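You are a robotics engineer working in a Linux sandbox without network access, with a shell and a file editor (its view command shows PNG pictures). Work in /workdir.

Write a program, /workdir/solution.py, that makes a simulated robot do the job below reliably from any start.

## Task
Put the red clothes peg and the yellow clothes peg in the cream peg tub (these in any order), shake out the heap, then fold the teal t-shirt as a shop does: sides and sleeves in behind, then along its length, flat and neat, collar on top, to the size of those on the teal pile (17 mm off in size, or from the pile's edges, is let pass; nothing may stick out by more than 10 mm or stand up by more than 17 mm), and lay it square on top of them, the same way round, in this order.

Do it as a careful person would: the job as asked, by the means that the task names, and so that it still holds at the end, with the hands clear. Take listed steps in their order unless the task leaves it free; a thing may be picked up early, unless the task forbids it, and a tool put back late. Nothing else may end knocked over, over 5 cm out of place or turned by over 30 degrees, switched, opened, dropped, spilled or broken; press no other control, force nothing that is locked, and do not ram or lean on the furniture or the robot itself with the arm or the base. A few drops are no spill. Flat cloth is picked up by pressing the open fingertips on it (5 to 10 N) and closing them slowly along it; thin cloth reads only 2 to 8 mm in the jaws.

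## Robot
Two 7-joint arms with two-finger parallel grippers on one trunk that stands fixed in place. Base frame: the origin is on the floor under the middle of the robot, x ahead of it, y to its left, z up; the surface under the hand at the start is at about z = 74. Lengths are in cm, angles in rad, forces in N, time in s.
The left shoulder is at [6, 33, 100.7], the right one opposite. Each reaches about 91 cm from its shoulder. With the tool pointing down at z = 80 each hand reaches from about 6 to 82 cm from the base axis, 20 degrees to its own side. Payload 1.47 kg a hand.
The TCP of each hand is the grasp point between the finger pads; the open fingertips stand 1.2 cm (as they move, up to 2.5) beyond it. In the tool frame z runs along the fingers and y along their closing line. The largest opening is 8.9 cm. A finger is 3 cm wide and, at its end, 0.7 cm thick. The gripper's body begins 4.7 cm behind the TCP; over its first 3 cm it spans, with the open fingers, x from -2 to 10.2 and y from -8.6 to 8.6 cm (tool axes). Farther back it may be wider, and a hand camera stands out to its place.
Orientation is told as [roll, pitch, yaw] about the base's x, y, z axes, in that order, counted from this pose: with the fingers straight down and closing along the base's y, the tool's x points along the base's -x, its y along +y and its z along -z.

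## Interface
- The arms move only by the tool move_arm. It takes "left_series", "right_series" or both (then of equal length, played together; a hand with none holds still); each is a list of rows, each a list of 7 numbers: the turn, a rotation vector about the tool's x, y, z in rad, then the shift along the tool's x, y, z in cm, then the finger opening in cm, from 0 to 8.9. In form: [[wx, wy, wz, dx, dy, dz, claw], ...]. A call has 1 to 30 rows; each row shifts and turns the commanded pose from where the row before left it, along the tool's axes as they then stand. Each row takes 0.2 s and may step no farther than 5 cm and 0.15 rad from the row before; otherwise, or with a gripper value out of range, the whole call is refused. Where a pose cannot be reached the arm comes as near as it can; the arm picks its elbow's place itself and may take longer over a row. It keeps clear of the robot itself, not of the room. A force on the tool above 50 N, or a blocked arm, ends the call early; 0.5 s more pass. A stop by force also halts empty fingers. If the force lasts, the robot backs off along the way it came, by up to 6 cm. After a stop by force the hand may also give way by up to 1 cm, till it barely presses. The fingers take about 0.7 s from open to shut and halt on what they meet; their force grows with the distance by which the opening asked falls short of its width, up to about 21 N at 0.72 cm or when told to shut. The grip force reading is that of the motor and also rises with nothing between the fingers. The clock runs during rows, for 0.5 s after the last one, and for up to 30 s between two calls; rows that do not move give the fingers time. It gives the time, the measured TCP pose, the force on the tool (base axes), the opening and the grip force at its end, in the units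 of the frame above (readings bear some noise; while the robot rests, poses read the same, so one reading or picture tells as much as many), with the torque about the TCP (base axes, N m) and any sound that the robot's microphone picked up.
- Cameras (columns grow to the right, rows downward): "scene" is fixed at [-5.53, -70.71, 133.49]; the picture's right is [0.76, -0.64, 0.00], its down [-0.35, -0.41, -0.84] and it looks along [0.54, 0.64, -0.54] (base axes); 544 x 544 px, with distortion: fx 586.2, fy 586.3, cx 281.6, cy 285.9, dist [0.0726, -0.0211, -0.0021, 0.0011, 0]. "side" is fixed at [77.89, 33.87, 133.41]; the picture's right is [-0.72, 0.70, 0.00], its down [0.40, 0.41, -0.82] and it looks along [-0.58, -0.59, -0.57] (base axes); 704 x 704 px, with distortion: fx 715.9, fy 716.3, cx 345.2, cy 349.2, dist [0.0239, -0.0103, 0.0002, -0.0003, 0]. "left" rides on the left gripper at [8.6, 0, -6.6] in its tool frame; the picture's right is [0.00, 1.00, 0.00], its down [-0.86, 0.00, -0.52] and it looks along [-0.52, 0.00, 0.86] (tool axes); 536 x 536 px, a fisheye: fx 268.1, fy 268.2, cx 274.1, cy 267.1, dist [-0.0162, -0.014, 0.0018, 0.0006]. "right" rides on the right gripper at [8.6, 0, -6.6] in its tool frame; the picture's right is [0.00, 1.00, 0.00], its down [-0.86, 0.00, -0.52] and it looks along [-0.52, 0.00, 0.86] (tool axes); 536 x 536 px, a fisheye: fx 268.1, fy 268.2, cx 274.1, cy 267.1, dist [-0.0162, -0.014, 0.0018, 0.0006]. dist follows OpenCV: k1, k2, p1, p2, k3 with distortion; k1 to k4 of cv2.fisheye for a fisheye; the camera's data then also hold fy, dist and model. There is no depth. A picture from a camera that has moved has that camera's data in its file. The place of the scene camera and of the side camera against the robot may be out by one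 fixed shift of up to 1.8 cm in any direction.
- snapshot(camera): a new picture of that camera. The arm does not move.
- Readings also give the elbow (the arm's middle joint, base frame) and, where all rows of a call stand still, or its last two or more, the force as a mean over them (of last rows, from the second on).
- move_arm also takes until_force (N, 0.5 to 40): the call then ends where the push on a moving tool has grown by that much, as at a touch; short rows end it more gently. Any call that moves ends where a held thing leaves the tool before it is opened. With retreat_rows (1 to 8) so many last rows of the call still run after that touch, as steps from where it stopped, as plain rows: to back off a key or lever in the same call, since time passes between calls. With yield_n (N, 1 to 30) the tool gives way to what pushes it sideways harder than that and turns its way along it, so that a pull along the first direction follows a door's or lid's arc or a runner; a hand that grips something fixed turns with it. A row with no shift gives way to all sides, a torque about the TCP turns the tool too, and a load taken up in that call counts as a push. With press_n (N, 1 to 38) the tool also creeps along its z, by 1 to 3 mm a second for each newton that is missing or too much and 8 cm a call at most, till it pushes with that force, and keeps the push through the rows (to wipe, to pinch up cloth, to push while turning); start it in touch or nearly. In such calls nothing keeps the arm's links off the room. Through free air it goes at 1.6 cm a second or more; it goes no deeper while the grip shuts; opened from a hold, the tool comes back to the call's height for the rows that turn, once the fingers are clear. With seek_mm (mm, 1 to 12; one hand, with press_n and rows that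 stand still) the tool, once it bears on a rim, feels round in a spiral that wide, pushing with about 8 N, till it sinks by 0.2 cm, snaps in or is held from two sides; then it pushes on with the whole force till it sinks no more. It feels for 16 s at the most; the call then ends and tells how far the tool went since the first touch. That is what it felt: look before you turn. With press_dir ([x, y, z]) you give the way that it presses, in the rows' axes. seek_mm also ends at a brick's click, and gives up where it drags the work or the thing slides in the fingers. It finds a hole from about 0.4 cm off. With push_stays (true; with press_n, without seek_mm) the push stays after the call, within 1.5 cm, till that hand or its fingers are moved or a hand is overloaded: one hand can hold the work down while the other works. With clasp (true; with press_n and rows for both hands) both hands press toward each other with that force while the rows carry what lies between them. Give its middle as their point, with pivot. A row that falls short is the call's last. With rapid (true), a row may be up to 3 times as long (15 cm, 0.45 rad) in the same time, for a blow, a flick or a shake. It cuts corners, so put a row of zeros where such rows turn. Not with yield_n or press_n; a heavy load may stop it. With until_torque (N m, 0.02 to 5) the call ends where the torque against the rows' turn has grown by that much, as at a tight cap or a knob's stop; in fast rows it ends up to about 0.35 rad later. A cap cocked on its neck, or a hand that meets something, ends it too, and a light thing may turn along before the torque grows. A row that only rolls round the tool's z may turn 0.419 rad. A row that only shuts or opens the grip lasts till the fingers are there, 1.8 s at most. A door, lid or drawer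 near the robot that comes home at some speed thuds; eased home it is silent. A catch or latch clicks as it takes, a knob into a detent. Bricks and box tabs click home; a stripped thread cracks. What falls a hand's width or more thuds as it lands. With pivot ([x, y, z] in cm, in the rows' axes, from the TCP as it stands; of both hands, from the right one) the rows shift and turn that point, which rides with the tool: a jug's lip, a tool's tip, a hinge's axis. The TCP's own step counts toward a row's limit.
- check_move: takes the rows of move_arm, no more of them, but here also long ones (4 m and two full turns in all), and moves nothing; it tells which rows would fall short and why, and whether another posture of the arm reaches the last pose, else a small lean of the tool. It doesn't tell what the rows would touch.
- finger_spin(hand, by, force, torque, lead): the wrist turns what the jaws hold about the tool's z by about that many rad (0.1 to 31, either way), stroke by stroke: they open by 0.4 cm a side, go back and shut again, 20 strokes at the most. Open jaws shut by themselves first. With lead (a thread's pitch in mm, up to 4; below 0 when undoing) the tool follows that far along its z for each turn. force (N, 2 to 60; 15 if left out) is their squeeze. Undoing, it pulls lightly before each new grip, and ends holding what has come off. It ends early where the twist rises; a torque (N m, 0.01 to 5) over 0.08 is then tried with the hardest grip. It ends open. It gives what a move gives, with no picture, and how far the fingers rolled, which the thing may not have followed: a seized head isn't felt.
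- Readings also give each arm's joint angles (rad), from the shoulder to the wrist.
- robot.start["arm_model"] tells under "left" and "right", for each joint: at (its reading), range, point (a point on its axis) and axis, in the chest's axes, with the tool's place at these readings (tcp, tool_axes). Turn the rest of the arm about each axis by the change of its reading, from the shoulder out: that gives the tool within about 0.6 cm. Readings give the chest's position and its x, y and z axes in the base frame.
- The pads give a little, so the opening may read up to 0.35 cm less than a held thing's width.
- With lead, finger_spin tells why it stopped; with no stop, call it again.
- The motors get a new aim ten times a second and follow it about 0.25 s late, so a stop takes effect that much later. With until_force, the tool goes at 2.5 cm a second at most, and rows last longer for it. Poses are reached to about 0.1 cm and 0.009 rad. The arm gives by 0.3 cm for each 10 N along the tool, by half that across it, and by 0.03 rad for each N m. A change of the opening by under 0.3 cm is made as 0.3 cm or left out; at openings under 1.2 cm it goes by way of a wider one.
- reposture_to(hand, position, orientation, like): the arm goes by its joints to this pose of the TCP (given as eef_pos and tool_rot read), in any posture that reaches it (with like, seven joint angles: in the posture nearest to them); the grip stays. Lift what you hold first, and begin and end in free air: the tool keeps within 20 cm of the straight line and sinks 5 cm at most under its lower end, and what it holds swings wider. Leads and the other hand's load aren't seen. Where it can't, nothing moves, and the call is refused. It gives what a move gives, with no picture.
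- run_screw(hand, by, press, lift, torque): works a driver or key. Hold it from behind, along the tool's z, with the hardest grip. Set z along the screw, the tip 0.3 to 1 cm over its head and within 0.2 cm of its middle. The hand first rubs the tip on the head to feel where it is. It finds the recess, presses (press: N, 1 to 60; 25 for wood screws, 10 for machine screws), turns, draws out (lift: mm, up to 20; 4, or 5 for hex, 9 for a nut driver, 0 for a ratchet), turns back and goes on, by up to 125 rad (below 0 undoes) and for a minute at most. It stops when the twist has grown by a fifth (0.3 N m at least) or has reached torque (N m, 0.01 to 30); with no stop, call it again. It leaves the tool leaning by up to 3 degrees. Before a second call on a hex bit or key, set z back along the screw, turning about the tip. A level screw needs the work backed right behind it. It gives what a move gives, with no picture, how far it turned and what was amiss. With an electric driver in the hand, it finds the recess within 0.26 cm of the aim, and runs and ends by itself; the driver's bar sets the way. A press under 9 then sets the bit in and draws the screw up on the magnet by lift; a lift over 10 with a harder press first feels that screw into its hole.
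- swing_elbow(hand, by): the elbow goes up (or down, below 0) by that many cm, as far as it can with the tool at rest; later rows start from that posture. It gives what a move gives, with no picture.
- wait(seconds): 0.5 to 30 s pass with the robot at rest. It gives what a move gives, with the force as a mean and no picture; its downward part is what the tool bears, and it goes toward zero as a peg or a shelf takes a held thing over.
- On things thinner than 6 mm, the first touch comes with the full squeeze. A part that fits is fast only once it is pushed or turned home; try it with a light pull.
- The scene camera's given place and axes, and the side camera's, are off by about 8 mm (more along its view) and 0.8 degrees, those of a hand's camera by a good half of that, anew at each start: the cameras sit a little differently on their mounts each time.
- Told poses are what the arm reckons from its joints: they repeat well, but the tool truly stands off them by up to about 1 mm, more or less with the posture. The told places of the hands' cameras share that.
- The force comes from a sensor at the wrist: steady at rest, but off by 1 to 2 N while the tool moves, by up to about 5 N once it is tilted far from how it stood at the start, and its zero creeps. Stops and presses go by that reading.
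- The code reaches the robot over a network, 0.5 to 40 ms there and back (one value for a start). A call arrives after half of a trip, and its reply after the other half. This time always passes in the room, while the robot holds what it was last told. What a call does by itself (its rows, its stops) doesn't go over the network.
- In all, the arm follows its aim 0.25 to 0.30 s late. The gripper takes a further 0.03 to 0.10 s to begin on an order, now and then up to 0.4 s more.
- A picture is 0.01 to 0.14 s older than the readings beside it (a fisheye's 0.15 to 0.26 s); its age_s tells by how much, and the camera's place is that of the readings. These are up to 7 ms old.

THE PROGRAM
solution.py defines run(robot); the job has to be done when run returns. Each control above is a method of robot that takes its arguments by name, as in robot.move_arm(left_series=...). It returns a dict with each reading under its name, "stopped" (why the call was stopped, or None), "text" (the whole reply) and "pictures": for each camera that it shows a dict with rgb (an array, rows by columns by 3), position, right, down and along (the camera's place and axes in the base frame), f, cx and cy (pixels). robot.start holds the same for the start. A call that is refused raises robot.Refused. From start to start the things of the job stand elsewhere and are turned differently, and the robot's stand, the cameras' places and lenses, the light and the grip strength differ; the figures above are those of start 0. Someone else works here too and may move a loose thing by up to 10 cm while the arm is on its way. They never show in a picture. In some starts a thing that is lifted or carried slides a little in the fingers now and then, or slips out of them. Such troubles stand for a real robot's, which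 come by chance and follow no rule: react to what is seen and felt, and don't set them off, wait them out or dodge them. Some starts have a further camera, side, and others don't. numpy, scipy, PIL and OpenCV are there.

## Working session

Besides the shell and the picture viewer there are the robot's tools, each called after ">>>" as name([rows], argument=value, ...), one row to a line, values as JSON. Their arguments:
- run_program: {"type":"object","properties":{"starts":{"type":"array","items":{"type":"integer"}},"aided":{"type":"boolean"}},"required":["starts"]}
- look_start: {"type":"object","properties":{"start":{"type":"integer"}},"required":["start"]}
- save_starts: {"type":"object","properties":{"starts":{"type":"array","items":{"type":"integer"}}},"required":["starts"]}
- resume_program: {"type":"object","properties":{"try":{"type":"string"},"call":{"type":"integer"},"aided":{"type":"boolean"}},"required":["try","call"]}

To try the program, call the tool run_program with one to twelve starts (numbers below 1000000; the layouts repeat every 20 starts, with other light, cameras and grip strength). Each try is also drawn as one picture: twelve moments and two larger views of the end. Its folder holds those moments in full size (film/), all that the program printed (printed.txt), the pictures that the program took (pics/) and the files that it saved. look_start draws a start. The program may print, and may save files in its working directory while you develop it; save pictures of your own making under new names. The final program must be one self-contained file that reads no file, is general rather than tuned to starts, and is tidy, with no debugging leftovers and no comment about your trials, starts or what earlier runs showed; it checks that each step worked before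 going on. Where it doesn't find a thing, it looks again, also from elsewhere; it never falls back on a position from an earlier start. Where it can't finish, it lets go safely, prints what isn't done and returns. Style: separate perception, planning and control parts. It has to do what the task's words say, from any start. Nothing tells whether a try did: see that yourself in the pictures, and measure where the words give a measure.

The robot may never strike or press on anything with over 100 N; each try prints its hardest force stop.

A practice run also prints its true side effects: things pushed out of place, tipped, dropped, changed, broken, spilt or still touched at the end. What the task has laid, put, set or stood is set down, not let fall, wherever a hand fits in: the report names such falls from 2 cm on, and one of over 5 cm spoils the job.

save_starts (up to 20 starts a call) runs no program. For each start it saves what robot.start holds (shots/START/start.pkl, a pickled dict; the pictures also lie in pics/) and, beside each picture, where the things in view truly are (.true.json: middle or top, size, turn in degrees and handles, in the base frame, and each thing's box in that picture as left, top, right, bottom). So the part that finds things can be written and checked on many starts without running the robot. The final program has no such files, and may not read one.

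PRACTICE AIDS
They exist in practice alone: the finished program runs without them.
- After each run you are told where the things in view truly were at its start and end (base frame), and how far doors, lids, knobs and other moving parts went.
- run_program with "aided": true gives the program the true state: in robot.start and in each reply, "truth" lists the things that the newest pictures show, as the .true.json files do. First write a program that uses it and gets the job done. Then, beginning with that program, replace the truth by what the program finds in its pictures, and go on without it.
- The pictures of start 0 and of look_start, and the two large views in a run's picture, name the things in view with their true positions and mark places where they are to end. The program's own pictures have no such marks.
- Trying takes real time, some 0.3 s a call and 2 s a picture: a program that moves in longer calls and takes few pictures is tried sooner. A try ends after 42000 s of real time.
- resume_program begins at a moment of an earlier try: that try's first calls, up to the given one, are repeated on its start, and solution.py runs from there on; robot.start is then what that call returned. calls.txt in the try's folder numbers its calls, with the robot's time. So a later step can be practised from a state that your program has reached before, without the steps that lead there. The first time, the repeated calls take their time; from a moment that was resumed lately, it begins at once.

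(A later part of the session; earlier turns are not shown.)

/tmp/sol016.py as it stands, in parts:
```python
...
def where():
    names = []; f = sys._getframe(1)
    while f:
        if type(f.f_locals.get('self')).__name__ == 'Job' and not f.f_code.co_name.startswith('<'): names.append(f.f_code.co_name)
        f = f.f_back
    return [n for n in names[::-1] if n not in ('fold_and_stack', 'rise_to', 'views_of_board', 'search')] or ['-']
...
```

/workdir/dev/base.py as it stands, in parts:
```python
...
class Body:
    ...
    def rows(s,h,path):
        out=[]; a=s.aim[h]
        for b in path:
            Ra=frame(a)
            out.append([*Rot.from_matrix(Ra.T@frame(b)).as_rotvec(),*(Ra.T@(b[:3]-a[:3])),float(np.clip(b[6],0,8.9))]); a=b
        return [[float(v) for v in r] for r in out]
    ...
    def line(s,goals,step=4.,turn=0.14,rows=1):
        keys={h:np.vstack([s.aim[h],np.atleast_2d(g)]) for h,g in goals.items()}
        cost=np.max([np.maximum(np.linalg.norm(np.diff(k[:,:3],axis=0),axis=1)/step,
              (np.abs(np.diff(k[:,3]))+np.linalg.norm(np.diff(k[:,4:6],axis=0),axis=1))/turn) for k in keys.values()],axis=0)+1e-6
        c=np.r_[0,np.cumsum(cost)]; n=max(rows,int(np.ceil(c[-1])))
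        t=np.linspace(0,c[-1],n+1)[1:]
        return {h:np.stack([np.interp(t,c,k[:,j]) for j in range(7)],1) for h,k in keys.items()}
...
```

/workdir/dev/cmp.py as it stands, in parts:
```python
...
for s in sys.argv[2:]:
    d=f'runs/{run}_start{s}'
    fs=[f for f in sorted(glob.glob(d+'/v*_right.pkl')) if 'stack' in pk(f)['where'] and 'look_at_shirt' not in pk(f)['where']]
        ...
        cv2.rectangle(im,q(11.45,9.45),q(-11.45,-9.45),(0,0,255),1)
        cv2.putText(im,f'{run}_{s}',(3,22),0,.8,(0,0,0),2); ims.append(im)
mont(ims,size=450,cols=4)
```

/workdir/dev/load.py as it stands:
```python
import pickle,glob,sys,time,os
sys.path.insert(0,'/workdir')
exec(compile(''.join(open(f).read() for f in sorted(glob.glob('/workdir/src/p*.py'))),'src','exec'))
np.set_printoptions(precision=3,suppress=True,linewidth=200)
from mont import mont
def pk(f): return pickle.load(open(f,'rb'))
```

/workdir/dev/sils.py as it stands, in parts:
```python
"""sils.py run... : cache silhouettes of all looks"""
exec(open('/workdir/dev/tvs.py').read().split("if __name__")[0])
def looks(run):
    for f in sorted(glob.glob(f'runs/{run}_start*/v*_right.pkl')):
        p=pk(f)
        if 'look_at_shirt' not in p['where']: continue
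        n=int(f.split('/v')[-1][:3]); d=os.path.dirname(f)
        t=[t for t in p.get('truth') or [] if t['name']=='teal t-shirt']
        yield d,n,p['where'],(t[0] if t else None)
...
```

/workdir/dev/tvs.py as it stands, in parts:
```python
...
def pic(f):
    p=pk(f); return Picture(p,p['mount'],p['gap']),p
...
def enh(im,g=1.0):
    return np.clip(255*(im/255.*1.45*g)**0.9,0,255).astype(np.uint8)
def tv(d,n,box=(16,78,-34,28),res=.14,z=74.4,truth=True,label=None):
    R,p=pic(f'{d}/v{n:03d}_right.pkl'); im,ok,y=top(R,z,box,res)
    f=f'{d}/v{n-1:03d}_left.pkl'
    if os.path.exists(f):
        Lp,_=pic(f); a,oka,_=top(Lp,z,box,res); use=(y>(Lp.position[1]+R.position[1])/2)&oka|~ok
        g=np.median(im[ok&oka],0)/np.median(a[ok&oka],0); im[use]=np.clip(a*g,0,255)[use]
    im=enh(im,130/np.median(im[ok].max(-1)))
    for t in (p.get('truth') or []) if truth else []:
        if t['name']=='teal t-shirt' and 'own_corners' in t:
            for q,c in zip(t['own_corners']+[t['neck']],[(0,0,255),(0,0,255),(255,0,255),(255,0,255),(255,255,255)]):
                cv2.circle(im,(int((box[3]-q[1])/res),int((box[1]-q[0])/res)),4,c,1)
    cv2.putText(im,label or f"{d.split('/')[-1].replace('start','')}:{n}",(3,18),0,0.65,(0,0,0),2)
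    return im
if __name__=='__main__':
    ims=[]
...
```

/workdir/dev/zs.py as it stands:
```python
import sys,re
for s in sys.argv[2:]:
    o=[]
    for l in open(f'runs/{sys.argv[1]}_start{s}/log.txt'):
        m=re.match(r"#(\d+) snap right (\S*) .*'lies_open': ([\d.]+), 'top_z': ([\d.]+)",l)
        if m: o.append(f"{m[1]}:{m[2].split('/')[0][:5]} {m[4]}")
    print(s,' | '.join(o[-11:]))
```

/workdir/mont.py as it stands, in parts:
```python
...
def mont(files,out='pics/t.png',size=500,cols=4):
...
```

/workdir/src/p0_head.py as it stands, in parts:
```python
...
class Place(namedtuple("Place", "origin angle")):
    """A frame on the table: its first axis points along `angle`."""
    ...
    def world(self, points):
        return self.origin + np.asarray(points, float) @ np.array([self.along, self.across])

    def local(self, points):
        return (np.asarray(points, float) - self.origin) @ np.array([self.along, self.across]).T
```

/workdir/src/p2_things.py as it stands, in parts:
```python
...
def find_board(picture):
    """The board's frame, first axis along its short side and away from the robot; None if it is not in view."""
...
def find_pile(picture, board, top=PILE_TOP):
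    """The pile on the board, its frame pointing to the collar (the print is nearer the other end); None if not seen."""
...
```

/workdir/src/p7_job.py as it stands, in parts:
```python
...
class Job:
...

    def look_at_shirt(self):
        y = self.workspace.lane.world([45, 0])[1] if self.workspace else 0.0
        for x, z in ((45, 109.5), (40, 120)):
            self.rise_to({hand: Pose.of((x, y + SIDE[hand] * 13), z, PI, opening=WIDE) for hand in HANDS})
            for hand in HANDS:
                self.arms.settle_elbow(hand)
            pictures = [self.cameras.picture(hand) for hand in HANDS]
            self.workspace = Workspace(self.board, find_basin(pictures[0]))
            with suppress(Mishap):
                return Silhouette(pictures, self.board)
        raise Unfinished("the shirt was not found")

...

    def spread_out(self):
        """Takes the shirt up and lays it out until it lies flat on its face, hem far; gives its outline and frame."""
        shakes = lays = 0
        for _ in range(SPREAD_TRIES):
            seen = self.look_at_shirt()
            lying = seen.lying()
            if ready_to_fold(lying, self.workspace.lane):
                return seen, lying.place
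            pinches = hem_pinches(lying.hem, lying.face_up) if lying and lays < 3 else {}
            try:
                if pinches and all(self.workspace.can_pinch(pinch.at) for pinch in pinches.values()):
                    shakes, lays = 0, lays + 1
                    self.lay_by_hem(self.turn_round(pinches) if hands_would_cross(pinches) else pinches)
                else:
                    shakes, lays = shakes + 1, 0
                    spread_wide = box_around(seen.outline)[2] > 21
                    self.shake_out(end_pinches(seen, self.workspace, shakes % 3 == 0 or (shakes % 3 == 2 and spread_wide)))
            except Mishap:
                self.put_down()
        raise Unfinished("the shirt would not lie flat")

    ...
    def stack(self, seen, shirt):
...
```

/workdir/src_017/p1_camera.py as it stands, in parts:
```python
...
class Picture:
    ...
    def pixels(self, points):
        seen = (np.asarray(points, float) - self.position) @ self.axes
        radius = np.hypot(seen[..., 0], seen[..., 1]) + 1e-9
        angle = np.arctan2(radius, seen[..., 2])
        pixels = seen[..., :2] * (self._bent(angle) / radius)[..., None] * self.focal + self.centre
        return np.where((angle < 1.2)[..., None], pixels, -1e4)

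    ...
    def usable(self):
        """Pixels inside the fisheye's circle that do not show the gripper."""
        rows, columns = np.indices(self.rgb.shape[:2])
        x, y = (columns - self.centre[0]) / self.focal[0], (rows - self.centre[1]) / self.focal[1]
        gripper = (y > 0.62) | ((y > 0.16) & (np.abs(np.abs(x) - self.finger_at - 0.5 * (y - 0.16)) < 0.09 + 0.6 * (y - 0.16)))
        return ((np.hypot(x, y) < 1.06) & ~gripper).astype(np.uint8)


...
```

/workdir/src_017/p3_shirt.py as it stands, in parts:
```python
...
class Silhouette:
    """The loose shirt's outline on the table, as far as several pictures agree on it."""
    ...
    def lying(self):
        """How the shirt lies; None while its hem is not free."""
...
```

```bash
cd /workdir; python dev/story.py runs/017_start*; python dev/zs.py 017 118 113 102 100 106 103 110 104 107 109 112 119 | cut -c1-400
```

```text
017_start100 VAR 0.7 2 2.1 [50] ENDS span42/g0.6,0.52 [68] dn/hem/30.5 HEM g0.32,0.32 [80] dn/FLAT/31.2 side g0.2,0.24 [91] side g0.52,0.2 [102] len g0.48,0.52 [113] [126] stack g0.64,0.76 > square True [-0.3  -0.02] 0.02 0.61 0.46 END 4389 

017_start102 VAR 0 2 2.1 [50] ENDS span42/g0.64,0.4 [68] dn/hem/30.3 HEM g0.4,0.24 [81] dn/FLAT/29.7 side g0.2,0.2 [92] side g0.56,0.2 [103] len g0.32,0.32 [114] [127] stack g0.48,0.68 > square False [ 0.69 -1.12] 0.03 1.12 2.32 END 3935 

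017_start103 VAR 0.7 4 1.7 [50] ENDS span42/g0.44,0.44 [66] UP/hem/30.2 TURN g0.36,0.33 [78] g0.36,0.23 [92] dn/FLAT/29.8 side g0.23,0.29 [103] side g0.29,0.2 [114] len g0.48,0.36 [125] [139] stack g0.64,0.72 > square False [-0.4  -0.76] -0.02 0.35 2.94 END 4239 

017_start104 VAR 0.7 2 2.1 [50] ENDS span43/g0.48,0.48 [67] dn/hem/30.5 HEM g0.29,0.29 [80] dn/FLAT/31.0 side g0.26,0.19 [91] side g0.58,0.16 [102] len g0.48,0.58 [113] [126] stack g0.64,0.64 > square False [-0.04 -0.73] 0.02 0.94 3.11 END 4411 

017_start106 VAR 0 4 1.7 [50] ENDS span42/g0.48,0.44 [68] dn/hem/30.6 HEM g0.23,0.37 [80] dn/FLAT/31.2 side g0.44,0.21 [91] side g0.21,0.21 [102] len g0.44,0.48 [113] [126] stack g0.69,0.69 > square True [-0.01  0.25] 0.04 0.93 0.94 END 4777 

017_start107 VAR 0 4 1.7 [50] ENDS span42/g0.48,0.44 [67] dn/hem/30.0 HEM g0.32,0.32 [79] dn/FLAT/30.2 side g0.36,0.36 [90] side g0.48,0.36 [100] len g0.4,0.4 [111] [124] stack g0.72,0.8 > square True [-0.06  0.55] 0.02 0.90 1.79 END 3802 

017_start109 VAR 0.7 4 1.7 [50] ENDS span46/g0.36,0.32 [67] UP/hem/30.9 TURN g0.24,0.27 [79] g0.36,0.32 [93] dn/FLAT/30.9 side g0.2,0.24 [104] side g0.56,0.2 [115] len g0.53,0.2 [126] [139] stack g0.65,0.71 > square True [ 0.42 -0.09] -0.01 1.10 3.33 END 4519 

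017_start110 VAR 0 2 2.1 [50] ENDS span43/g0.48,0.68 [66] UP/hem/30.2 TURN g0.44,0.36 [78] g0.4,0.48 [92] dn/FLAT/30.3 side g0.24,0.24 [103] side g0.48,0.24 [113] len g0.24,0.48 [124] [137] stack g0.64,0.72 > square True [-0.28 -0.39] 0.01 0.66 0.93 END 4424 

017_start112 VAR 0 2 2.1 [50] ENDS span43/g0.44,0.64 [66] UP/hem/30.1 TURN g0.28,0.24 [78] g0.32,0.32 [92] dn/FLAT/30.3 side g0.36,0.4 [103] side g0.44,0.36 [114] len g0.24,0.4 [125] [138] stack g0.76,0.64 > square True [-0.09  0.24] 0.01 0.33 3.44 END 4807 

017_start113 VAR 0.7 4 1.7 [50] ENDS span42/g0.41,0.48 [68] UP/hem/29.5 TURN g0.36,0.32 [81] g0.27,0.27 [95] dn/FLAT/30.2 side g0.36,0.27 [107] !!a side did not fold in str@fold [113] ENDS span46/g0.24,0.27 [131] dn/hem/32.2 HEM g0.44,0.32 [144] UP/hem/30.5 HEM g0.36,0.27 [158] dn/FLAT/30.3 side g0.32,0.27 [170] side g0.27,0.2 [181] len g0.53,0.2 [193] [207] stack g0.68,0.68 > square False [-0.36 -0.7 ] -0.04 0.27 3.04 END 5578 

017_start118 VAR 0 4 1.7 [50] ENDS span42/g0.44,0.4 [68] UP/hem/29.9 TURN g0.35,0.35 [81] g0.35,0.4 [95] dn/hem/29.4 HEM g0.33,0.4 [107] dn/hem/29.0 HEM g0.48,0.35 [119] dn/FLAT/30.3 side g0.29,0.29 [131] side g0.4,0.29 [142] len g0.2,0.44 [154] [167] stack g0.68,0.77 > square True [-0.77 -0.03] -0.03 0.94 1.08 END 5045 

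017_start119 VAR 0.7 2 2.1 [50] ENDS span42/g0.48,0.45 [67] dn/hem/30.5 HEM g0.35,0.32 [80] dn/FLAT/31.2 side g0.45,0.29 [91] side g0.45,0.24 [101] len g0.48,0.4 [112] [125] stack g0.67,0.8 > square True [-0.83 -0.19] -0.03 1.02 0.22 END 4008 

118 163:look_ 77.5 | 167:stack 77.5 | 180:look_ 82.3 | 186:put_b 82.3 | 192:look_ 82.3 | 194:dev_v 82.3 | 196:dev_v 82.3 | 198:dev_v 82.3 | 215:dev_v 82.2 | 217:dev_v 82.2 | 219:dev_v 82.2
113 202:look_ 77.6 | 207:stack 77.6 | 220:look_ 82.5 | 226:put_b 82.5 | 229:look_ 82.5 | 231:dev_v 82.5 | 233:dev_v 82.5 | 235:dev_v 82.5 | 252:dev_v 82.3 | 254:dev_v 82.3 | 256:dev_v 82.3
102 103:fold_ 77.9 | 114:fold_ 78.1 | 117:look_ 78.1 | 123:look_ 78.1 | 127:stack 78.1 | 140:look_ 82.6 | 146:put_b 82.6 | 149:look_ 82.6 | 151:dev_v 82.6 | 153:dev_v 82.6 | 155:dev_v 82.6
100 122:look_ 78.5 | 126:stack 78.5 | 139:look_ 82.6 | 145:put_b 82.6 | 151:look_ 82.6 | 153:dev_v 82.6 | 155:dev_v 82.6 | 157:dev_v 82.6 | 174:dev_v 82.1 | 176:dev_v 82.1 | 178:dev_v 82.1
106 122:look_ 77.4 | 126:stack 77.4 | 139:look_ 82.1 | 145:put_b 82.1 | 151:look_ 82.1 | 153:dev_v 82.1 | 155:dev_v 82.1 | 157:dev_v 82.1 | 174:dev_v 82.1 | 176:dev_v 82.1 | 178:dev_v 82.1
103 114:fold_ 77.8 | 125:fold_ 77.9 | 128:look_ 77.9 | 134:look_ 77.9 | 139:stack 77.9 | 152:look_ 82.6 | 158:put_b 82.6 | 161:look_ 82.6 | 163:dev_v 82.6 | 165:dev_v 82.6 | 167:dev_v 82.6
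110 133:look_ 77.8 | 137:stack 77.8 | 150:look_ 82.4 | 156:put_b 82.4 | 162:look_ 82.4 | 164:dev_v 82.4 | 166:dev_v 82.4 | 168:dev_v 82.4 | 185:dev_v 82.3 | 187:dev_v 82.3 | 189:dev_v 82.3
104 122:look_ 77.9 | 126:stack 77.9 | 139:look_ 82.3 | 145:put_b 82.3 | 148:look_ 82.3 | 150:dev_v 82.3 | 152:dev_v 82.3 | 154:dev_v 82.3 | 171:dev_v 81.9 | 173:dev_v 81.9 | 175:dev_v 81.9
107 100:fold_ 77.3 | 111:fold_ 77.8 | 114:look_ 77.8 | 120:look_ 77.8 | 124:stack 77.8 | 137:look_ 82.3 | 143:put_b 82.3 | 149:look_ 82.3 | 151:dev_v 82.3 | 153:dev_v 82.3 | 155:dev_v 82.3
109 135:look_ 78.4 | 139:stack 78.4 | 152:look_ 82.3 | 158:put_b 82.3 | 164:look_ 82.3 | 166:dev_v 82.3 | 168:dev_v 82.3 | 170:dev_v 82.3 | 187:dev_v 82.1 | 189:dev_v 82.1 | 191:dev_v 82.1
112 134:look_ 78.0 | 138:stack 78.0 | 151:look_ 82.5 | 157:put_b 82.5 | 163:look_ 82.5 | 165:dev_v 82.5 | 167:dev_v 82.5 | 169:dev_v 82.5 | 186:dev_v 82.3 | 188:dev_v 82.3 | 190:dev_v 82.3
119 101:fold_ 78.6 | 112:fold_ 78.1 | 115:look_ 78.1 | 121:look_ 78.1 | 125:stack 78.1 | 138:look_ 82.9 | 144:put_b 82.9 | 150:look_ 82.9 | 152:dev_v 82.9 | 154:dev_v 82.9 | 156:dev_v 82.9
```

```bash
cd /workdir && cat > dev/fin.py <<'E'
"""fin.py run starts... : final stack in the true pile frame"""
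exec(open('/workdir/dev/tvs.py').read().split("if __name__")[0])
run=sys.argv[1]; ims=[]
for s in sys.argv[2:]:
    d=f'runs/{run}_start{s}'
    fs=[f for f in sorted(glob.glob(d+'/v*_right.pkl')) if 'stack' in pk(f)['where'] and 'look_at_shirt' not in pk(f)['where']]
    P,p=pic(fs[-1]); T=p.get('truth') or []
    pile=[t for t in T if 'folded' in t['name'] and t['centre'][2]>77.3]
    if pile: c=np.array(pile[0]['centre'][:2]); a=np.radians(pile[0]['yaw']+90)
    else:
        Q,q=pic(fs[-2]); pl=find_pile(Q,find_board(Q)).place; c,a=pl
    fr=Place(c,a); res=.06
    u,v=np.meshgrid(np.arange(15,-15,-res),np.arange(15,-15,-res),indexing='ij'); w=fr.world(np.stack([u,v],-1))
    im=cv2.remap(P.rgb,P.pixels(np.dstack([w,np.full_like(u,80.3)])).astype(np.float32),None,cv2.INTER_CUBIC)[...,::-1].copy()
    im=enh(im,130/np.median(P.rgb[P.usable()>0].max(-1)))
    q=lambda x,y:(int((15-y)/res),int((15-x)/res))
    cv2.rectangle(im,q(11.45,9.45),q(-11.45,-9.45),(0,0,255),1)
    cv2.putText(im,f'{run}_{s}',(3,22),0,.8,(0,0,0),2); ims.append(im)
    for t in T:
        if t['name']=='teal t-shirt': print(s,'corners',fr.local(np.array(t['corners'])[:,:2]).round(1).tolist(),'top',t['top_z'],'neck',fr.local(t['neck'][:2]).round(1),'hem',fr.local(np.array(t['own_corners'])[:2,:2]).round(1).tolist())
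mont(ims,size=400,cols=4 if len(ims)>6 else 3)
E
python dev/fin.py 017 118 113 102 100 106 103 110 104 107 109 112 119
```

```text
118 corners [[-10.9, 9.1], [-12.3, -8.1], [7.8, -9.7], [8.4, 9.3]] top 82.3 neck [ 8.7 -1.2] hem [[9.2, 7.7], [8.1, -6.4]]
113 corners [[-11.1, -8.9], [9.0, -10.1], [10.0, 9.5], [-10.5, 9.4]] top 82.5 neck [ 9.1 -2.1] hem [[10.0, 9.5], [10.1, -7.4]]
102 corners [[-9.8, 8.5], [-10.7, -8.2], [10.6, -8.4], [10.1, 9.3]] top 82.6 neck [10.8  0.2] hem [[11.2, 7.4], [7.7, -10.1]]
100 corners [[-10.7, 8.8], [-10.8, -8.4], [9.6, -8.3], [10.1, 9.6]] top 82.6 neck [9.7 0.3] hem [[10.6, 6.7], [7.9, -3.0]]
106 corners [[-10.6, -8.6], [9.9, -8.3], [9.0, 10.1], [-10.9, 8.6]] top 82.1 neck [10.2  0.4] hem [[9.3, 6.7], [8.8, -3.3]]
103 corners [[-11.5, -8.8], [7.4, -11.7], [8.4, 9.4], [-10.5, 9.7]] top 82.6 neck [ 9.8 -1.4] hem [[9.0, 5.3], [8.7, -7.7]]
110 corners [[-10.0, 9.9], [-11.5, -8.4], [8.9, -8.8], [8.4, 9.3]] top 82.4 neck [ 9.8 -0.2] hem [[7.1, 3.6], [8.5, -6.0]]
104 corners [[-10.3, 9.5], [-10.4, -8.5], [7.7, -11.4], [9.1, 9.9]] top 82.3 neck [10.5  0.1] hem [[9.6, 9.3], [8.8, -9.5]]
107 corners [[-10.6, 9.8], [-11.0, -8.2], [9.9, -8.4], [8.3, 10.1]] top 82.3 neck [10.3 -0.7] hem [[8.9, 9.2], [8.1, -4.5]]
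109 corners [[-10.0, 9.2], [-10.6, -8.4], [8.9, -10.7], [9.6, 9.7]] top 82.3 neck [10.8 -1. ] hem [[8.8, 7.0], [7.8, -7.7]]
112 corners [[-10.1, 10.2], [-10.8, -7.6], [8.7, -10.0], [7.7, 12.0]] top 82.5 neck [10.3 -0.2] hem [[8.6, 10.1], [8.2, -7.1]]
119 corners [[-10.0, 9.9], [-12.7, -8.0], [8.4, -8.6], [8.7, 8.5]] top 82.9 neck [ 8.7 -1. ] hem [[9.0, 3.6], [6.8, -3.7]]
```

View /workdir/pics/t.png

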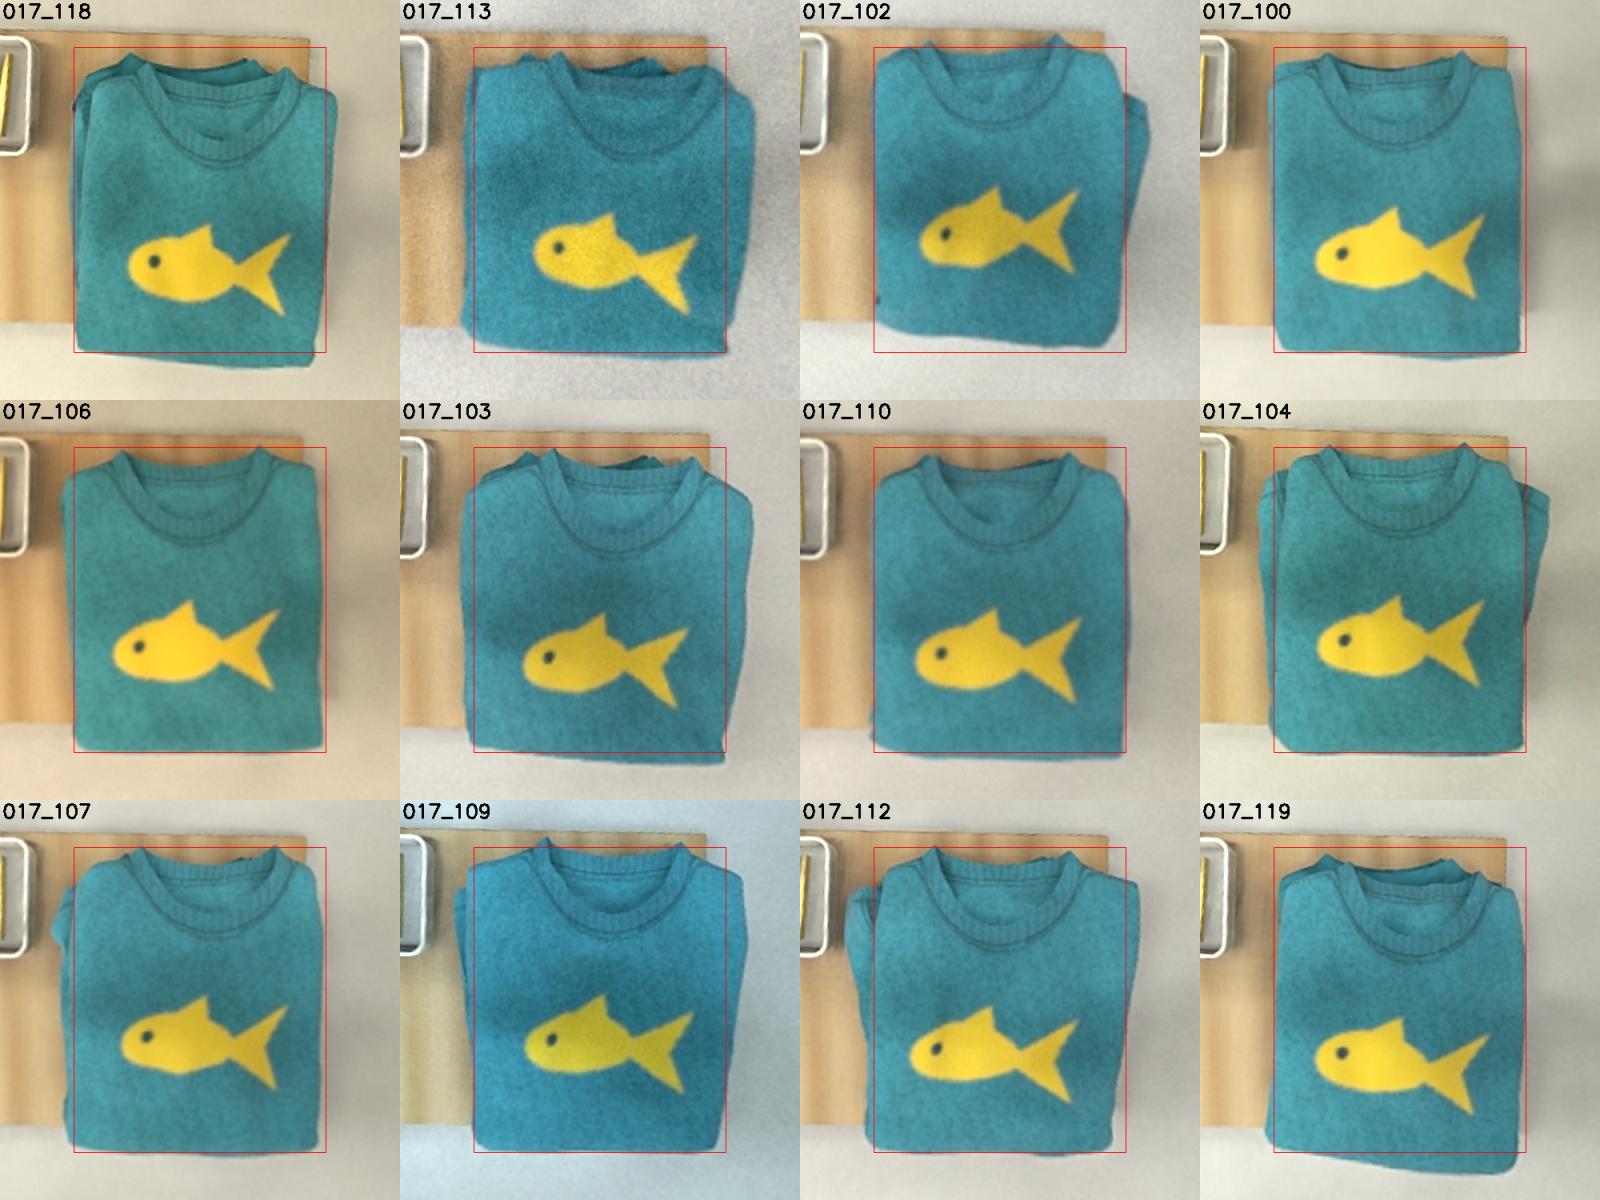

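```bash
cd /workdir && cat > dev/steps.py <<'E'
"""steps.py run starts... : last four looks (flat, side 1, side 2, halved) + stack, in the shirt's frame"""
exec(open('/workdir/dev/tvs.py').read().split("if __name__")[0])
def looks(d):
    fs=[f for f in sorted(glob.glob(d+'/v*_right.pkl')) if 'look_at_shirt' in pk(f)['where']]
    k=max(i for i,f in enumerate(fs) if 'spread_out' in pk(f)['where'])
    return fs[k:]
def sil(f):
    n=int(f.split('/v')[-1][:3]); P,p=pic(f); Lp,_=pic(f.replace(f'v{n:03d}_right',f'v{n-1:03d}_left'))
    return Silhouette([Lp,P],Place(*p['board'])),Lp,P,p
def view(fr,Lp,P,p,a0,a1,w,z=74.6,res=.1):
    u,v=np.meshgrid(np.arange(a1,a0,-res),np.arange(w,-w,-res),indexing='ij'); W=fr.world(np.stack([u,v],-1)); W3=np.dstack([W,np.full_like(u,z)])
    ims=[cv2.remap(Q.rgb,Q.pixels(W3).astype(np.float32),None,cv2.INTER_CUBIC)[...,::-1].astype(np.float32)*130/np.median(Q.rgb[Q.usable()>0].max(-1)) for Q in (Lp,P)]
    im=enh(np.where((W[...,1]>(Lp.position[1]+P.position[1])/2)[...,None],ims[0],ims[1]))
    q=lambda x,y:(int((w-y)/res),int((a1-x)/res))
    for s in (1,-1): cv2.line(im,q(a0,s*9.45),q(a1,s*9.45),(0,0,255),1)
    for t in p.get('truth') or []:
        if t['name']=='teal t-shirt':
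            for c,col in zip(t['own_corners']+[t['neck']],[(0,0,255),(0,0,255),(255,0,255),(255,0,255),(255,255,255)]): cv2.circle(im,q(*fr.local(c[:2])),4,col,1)
    return im
if __name__=='__main__':
    run=sys.argv[1]; rows=[]
    for s in sys.argv[2:]:
        d=f'runs/{run}_start{s}'; fs=looks(d); S=[sil(f) for f in fs[:4]]; fr=S[0][0].lying().place
        ims=[view(fr,*x[1:],-2,47,w) for x,w in zip(S,(25,25,14,14))]
        row=np.hstack(ims); cv2.putText(row,f'{run}_{s}',(3,22),0,.8,(0,0,0),2); rows.append(row)
    im=np.vstack(rows); k=min(1,1500/im.shape[0]); cv2.imwrite('pics/t.png',cv2.resize(im,None,fx=k,fy=k,interpolation=cv2.INTER_AREA))
E
python dev/steps.py 017 102 104 112
```

```text
(no output)
```

View /workdir/pics/t.png

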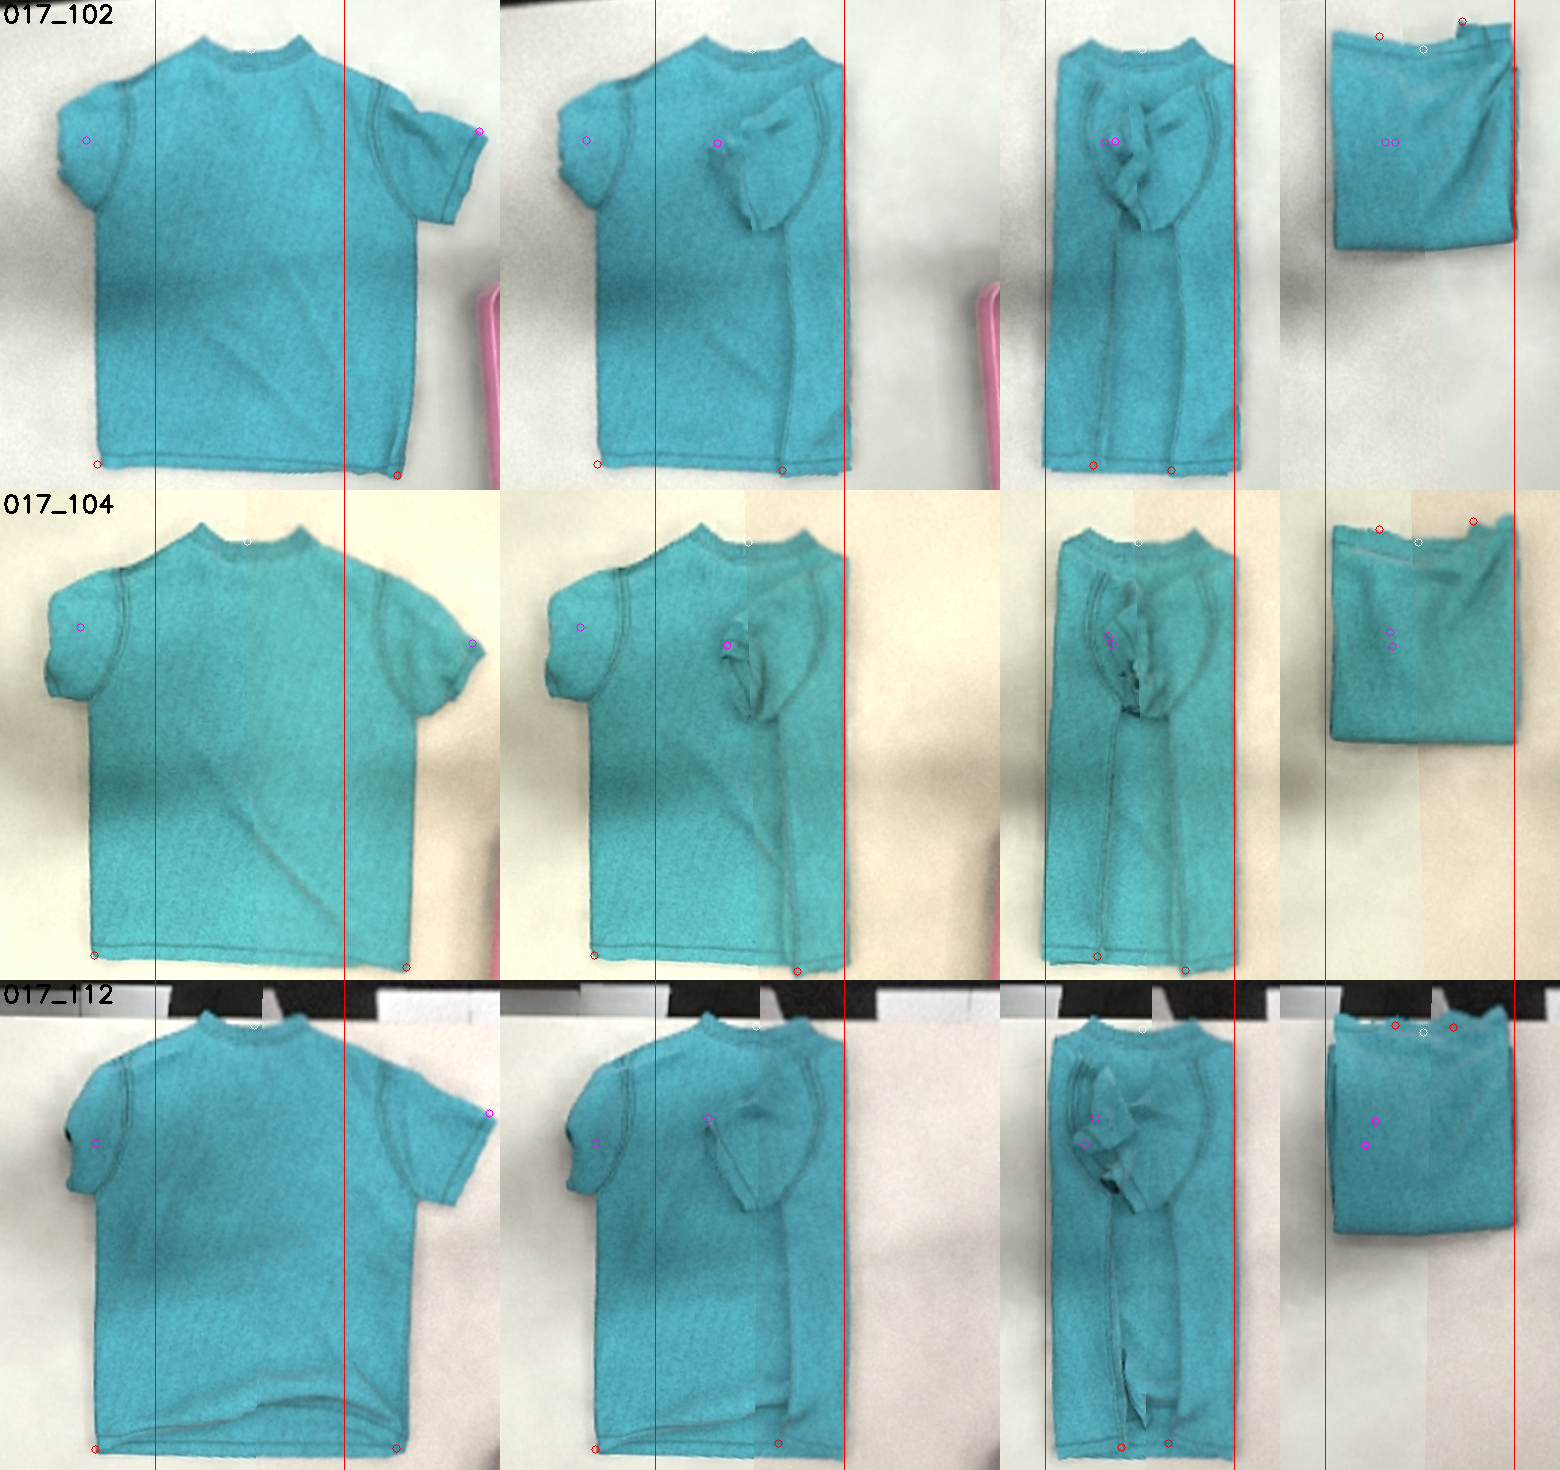

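```bash
cd /workdir && cat mont.py; ls runs/017_start104/o*stack* runs/017_start112/o*stack* runs/017_start106/o*stack* runs/017_start103/o*stack* runs/017_start109/o*stack* runs/017_start102/o*stack*; python -c "
import cv2,glob
for s in (100,102,103,104,106,107,109,110,112,113,118,119): print(s,cv2.imread(sorted(glob.glob(f'runs/017_start{s}/o*stack*'))[0]).shape)"
```

```text
import sys,cv2,numpy as np,os
def mont(files,out='pics/t.png',size=500,cols=4):
    ims=[]
    for f in files:
        im=cv2.imread(f) if isinstance(f,str) else f
        h,w=im.shape[:2]; s=size/max(h,w)
        im=cv2.resize(im,(int(w*s),int(h*s)),interpolation=cv2.INTER_AREA)
        c=np.zeros((size,size,3),np.uint8); c[:im.shape[0],:im.shape[1]]=im
        if isinstance(f,str): cv2.putText(c,f.replace('runs/','').replace('/pics','').replace('.png',''),(3,14),0,0.5,(0,255,255),1)
        ims.append(c)
    cols=min(cols,len(ims))
    while len(ims)%cols: ims.append(np.zeros_like(ims[0]))
    cv2.imwrite(out,np.vstack([np.hstack(ims[i:i+cols]) for i in range(0,len(ims),cols)]))
if __name__=='__main__': mont(sys.argv[3:],size=int(sys.argv[1]),cols=int(sys.argv[2]))
runs/017_start102/o132_stack.jpg
runs/017_start102/o134_stack.jpg
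runs/017_start102/o136_stack.jpg
runs/017_start102/o138_stack.jpg
runs/017_start103/o144_stack.jpg
runs/017_start103/o146_stack.jpg
runs/017_start103/o148_stack.jpg
runs/017_start103/o150_stack.jpg
runs/017_start104/o131_stack.jpg
runs/017_start104/o133_stack.jpg
runs/017_start104/o135_stack.jpg
runs/017_start104/o137_stack.jpg
runs/017_start106/o131_stack.jpg
runs/017_start106/o133_stack.jpg
runs/017_start106/o135_stack.jpg
runs/017_start106/o137_stack.jpg
runs/017_start109/o144_stack.jpg
runs/017_start109/o146_stack.jpg
runs/017_start109/o148_stack.jpg
runs/017_start109/o150_stack.jpg
runs/017_start112/o143_stack.jpg
runs/017_start112/o145_stack.jpg
runs/017_start112/o147_stack.jpg
runs/017_start112/o149_stack.jpg
100 (704, 704, 3)
102 (704, 704, 3)
103 (704, 704, 3)
104 (704, 704, 3)
106 (704, 704, 3)
107 (704, 704, 3)
109 (704, 704, 3)
110 (704, 704, 3)
112 (704, 704, 3)
113 (704, 704, 3)
118 (704, 704, 3)
119 (704, 704, 3)
```

```bash
cd /workdir && python mont.py 500 3 runs/017_start104/o13{1,3,5}_stack.jpg runs/017_start106/o13{1,3,5}_stack.jpg runs/017_start112/o14{3,5,7}_stack.jpg
```

```text
(no output)
```

View /workdir/pics/t.png

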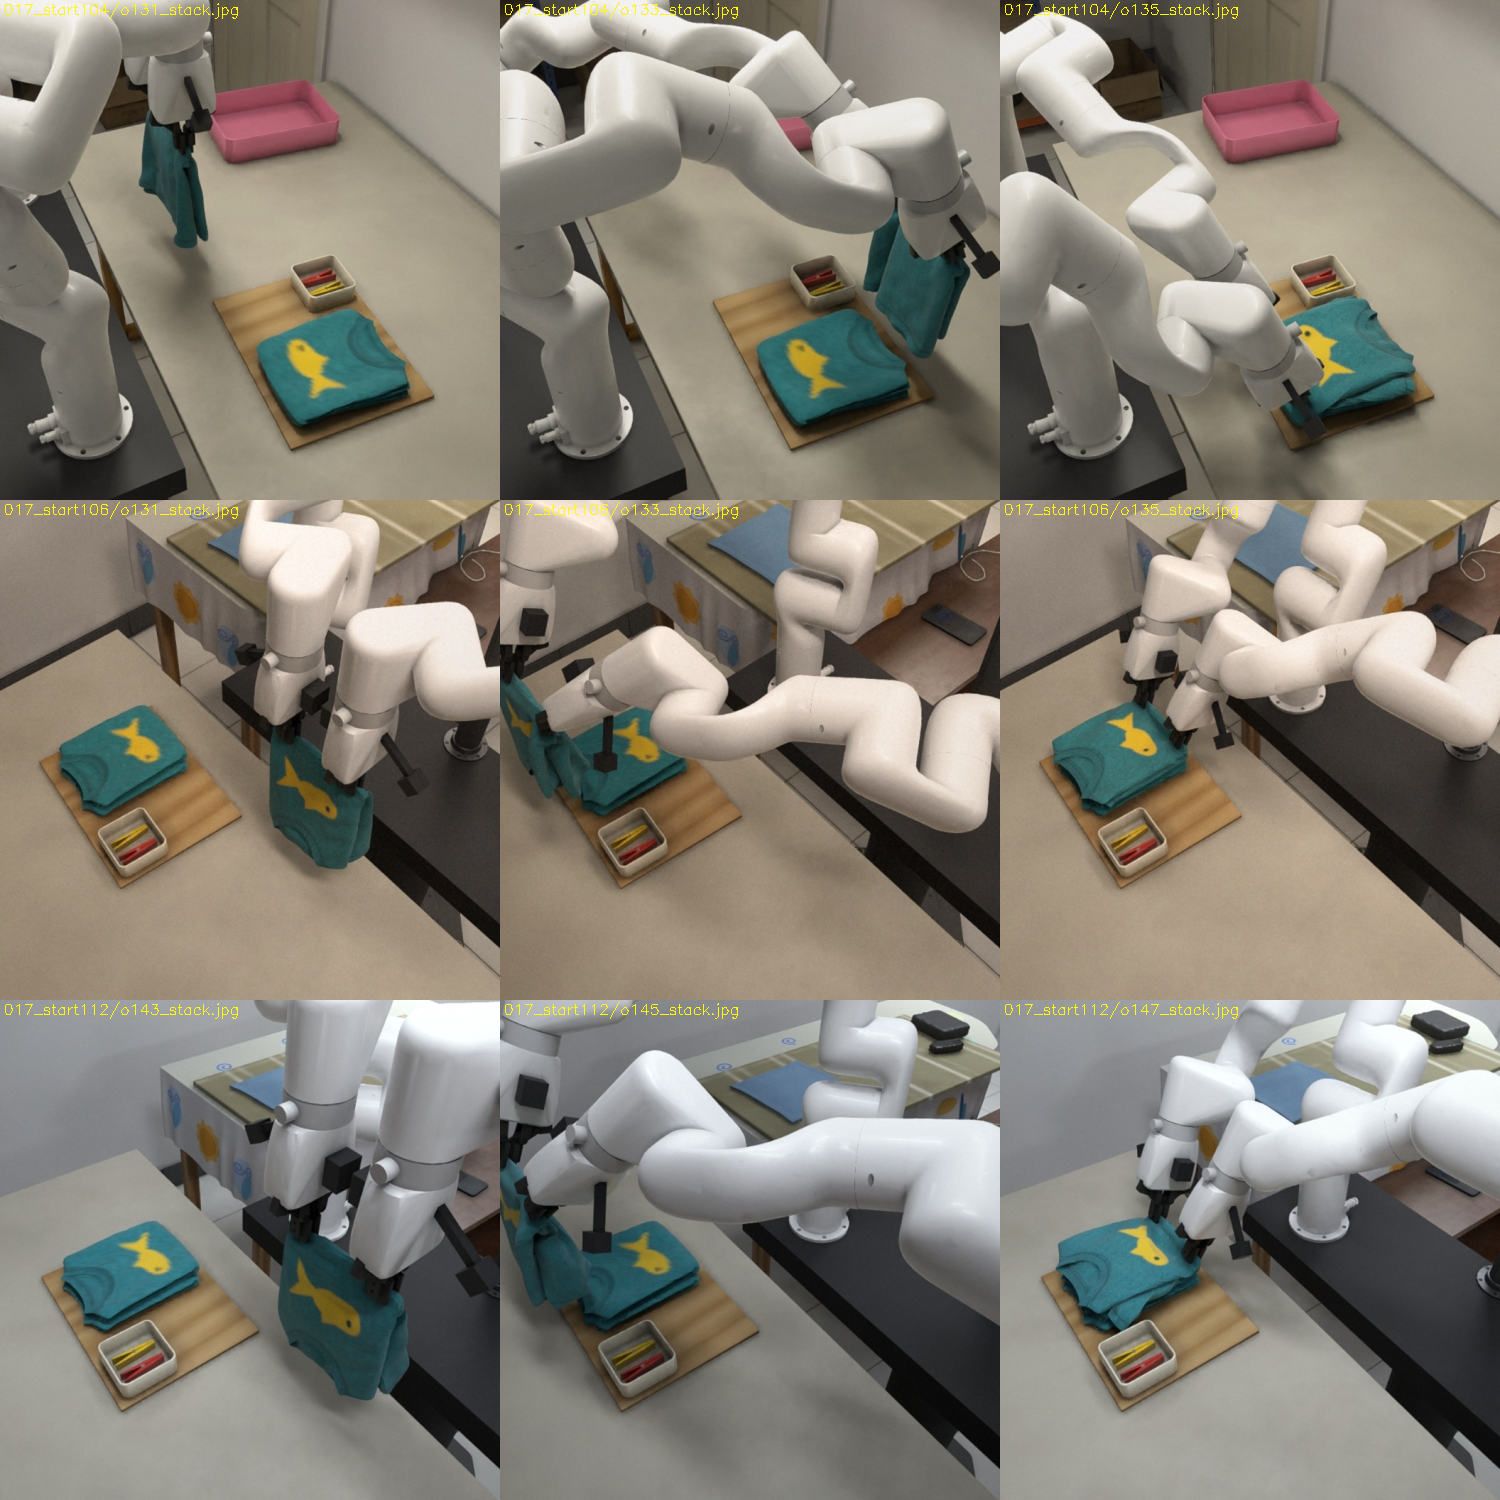

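```bash
cd /workdir && python dev/steps.py 017 103 109 113 118 && cp pics/t.png pics/t1.png && python dev/steps.py 017 100 106 110 119
```

```text
(no output)
```

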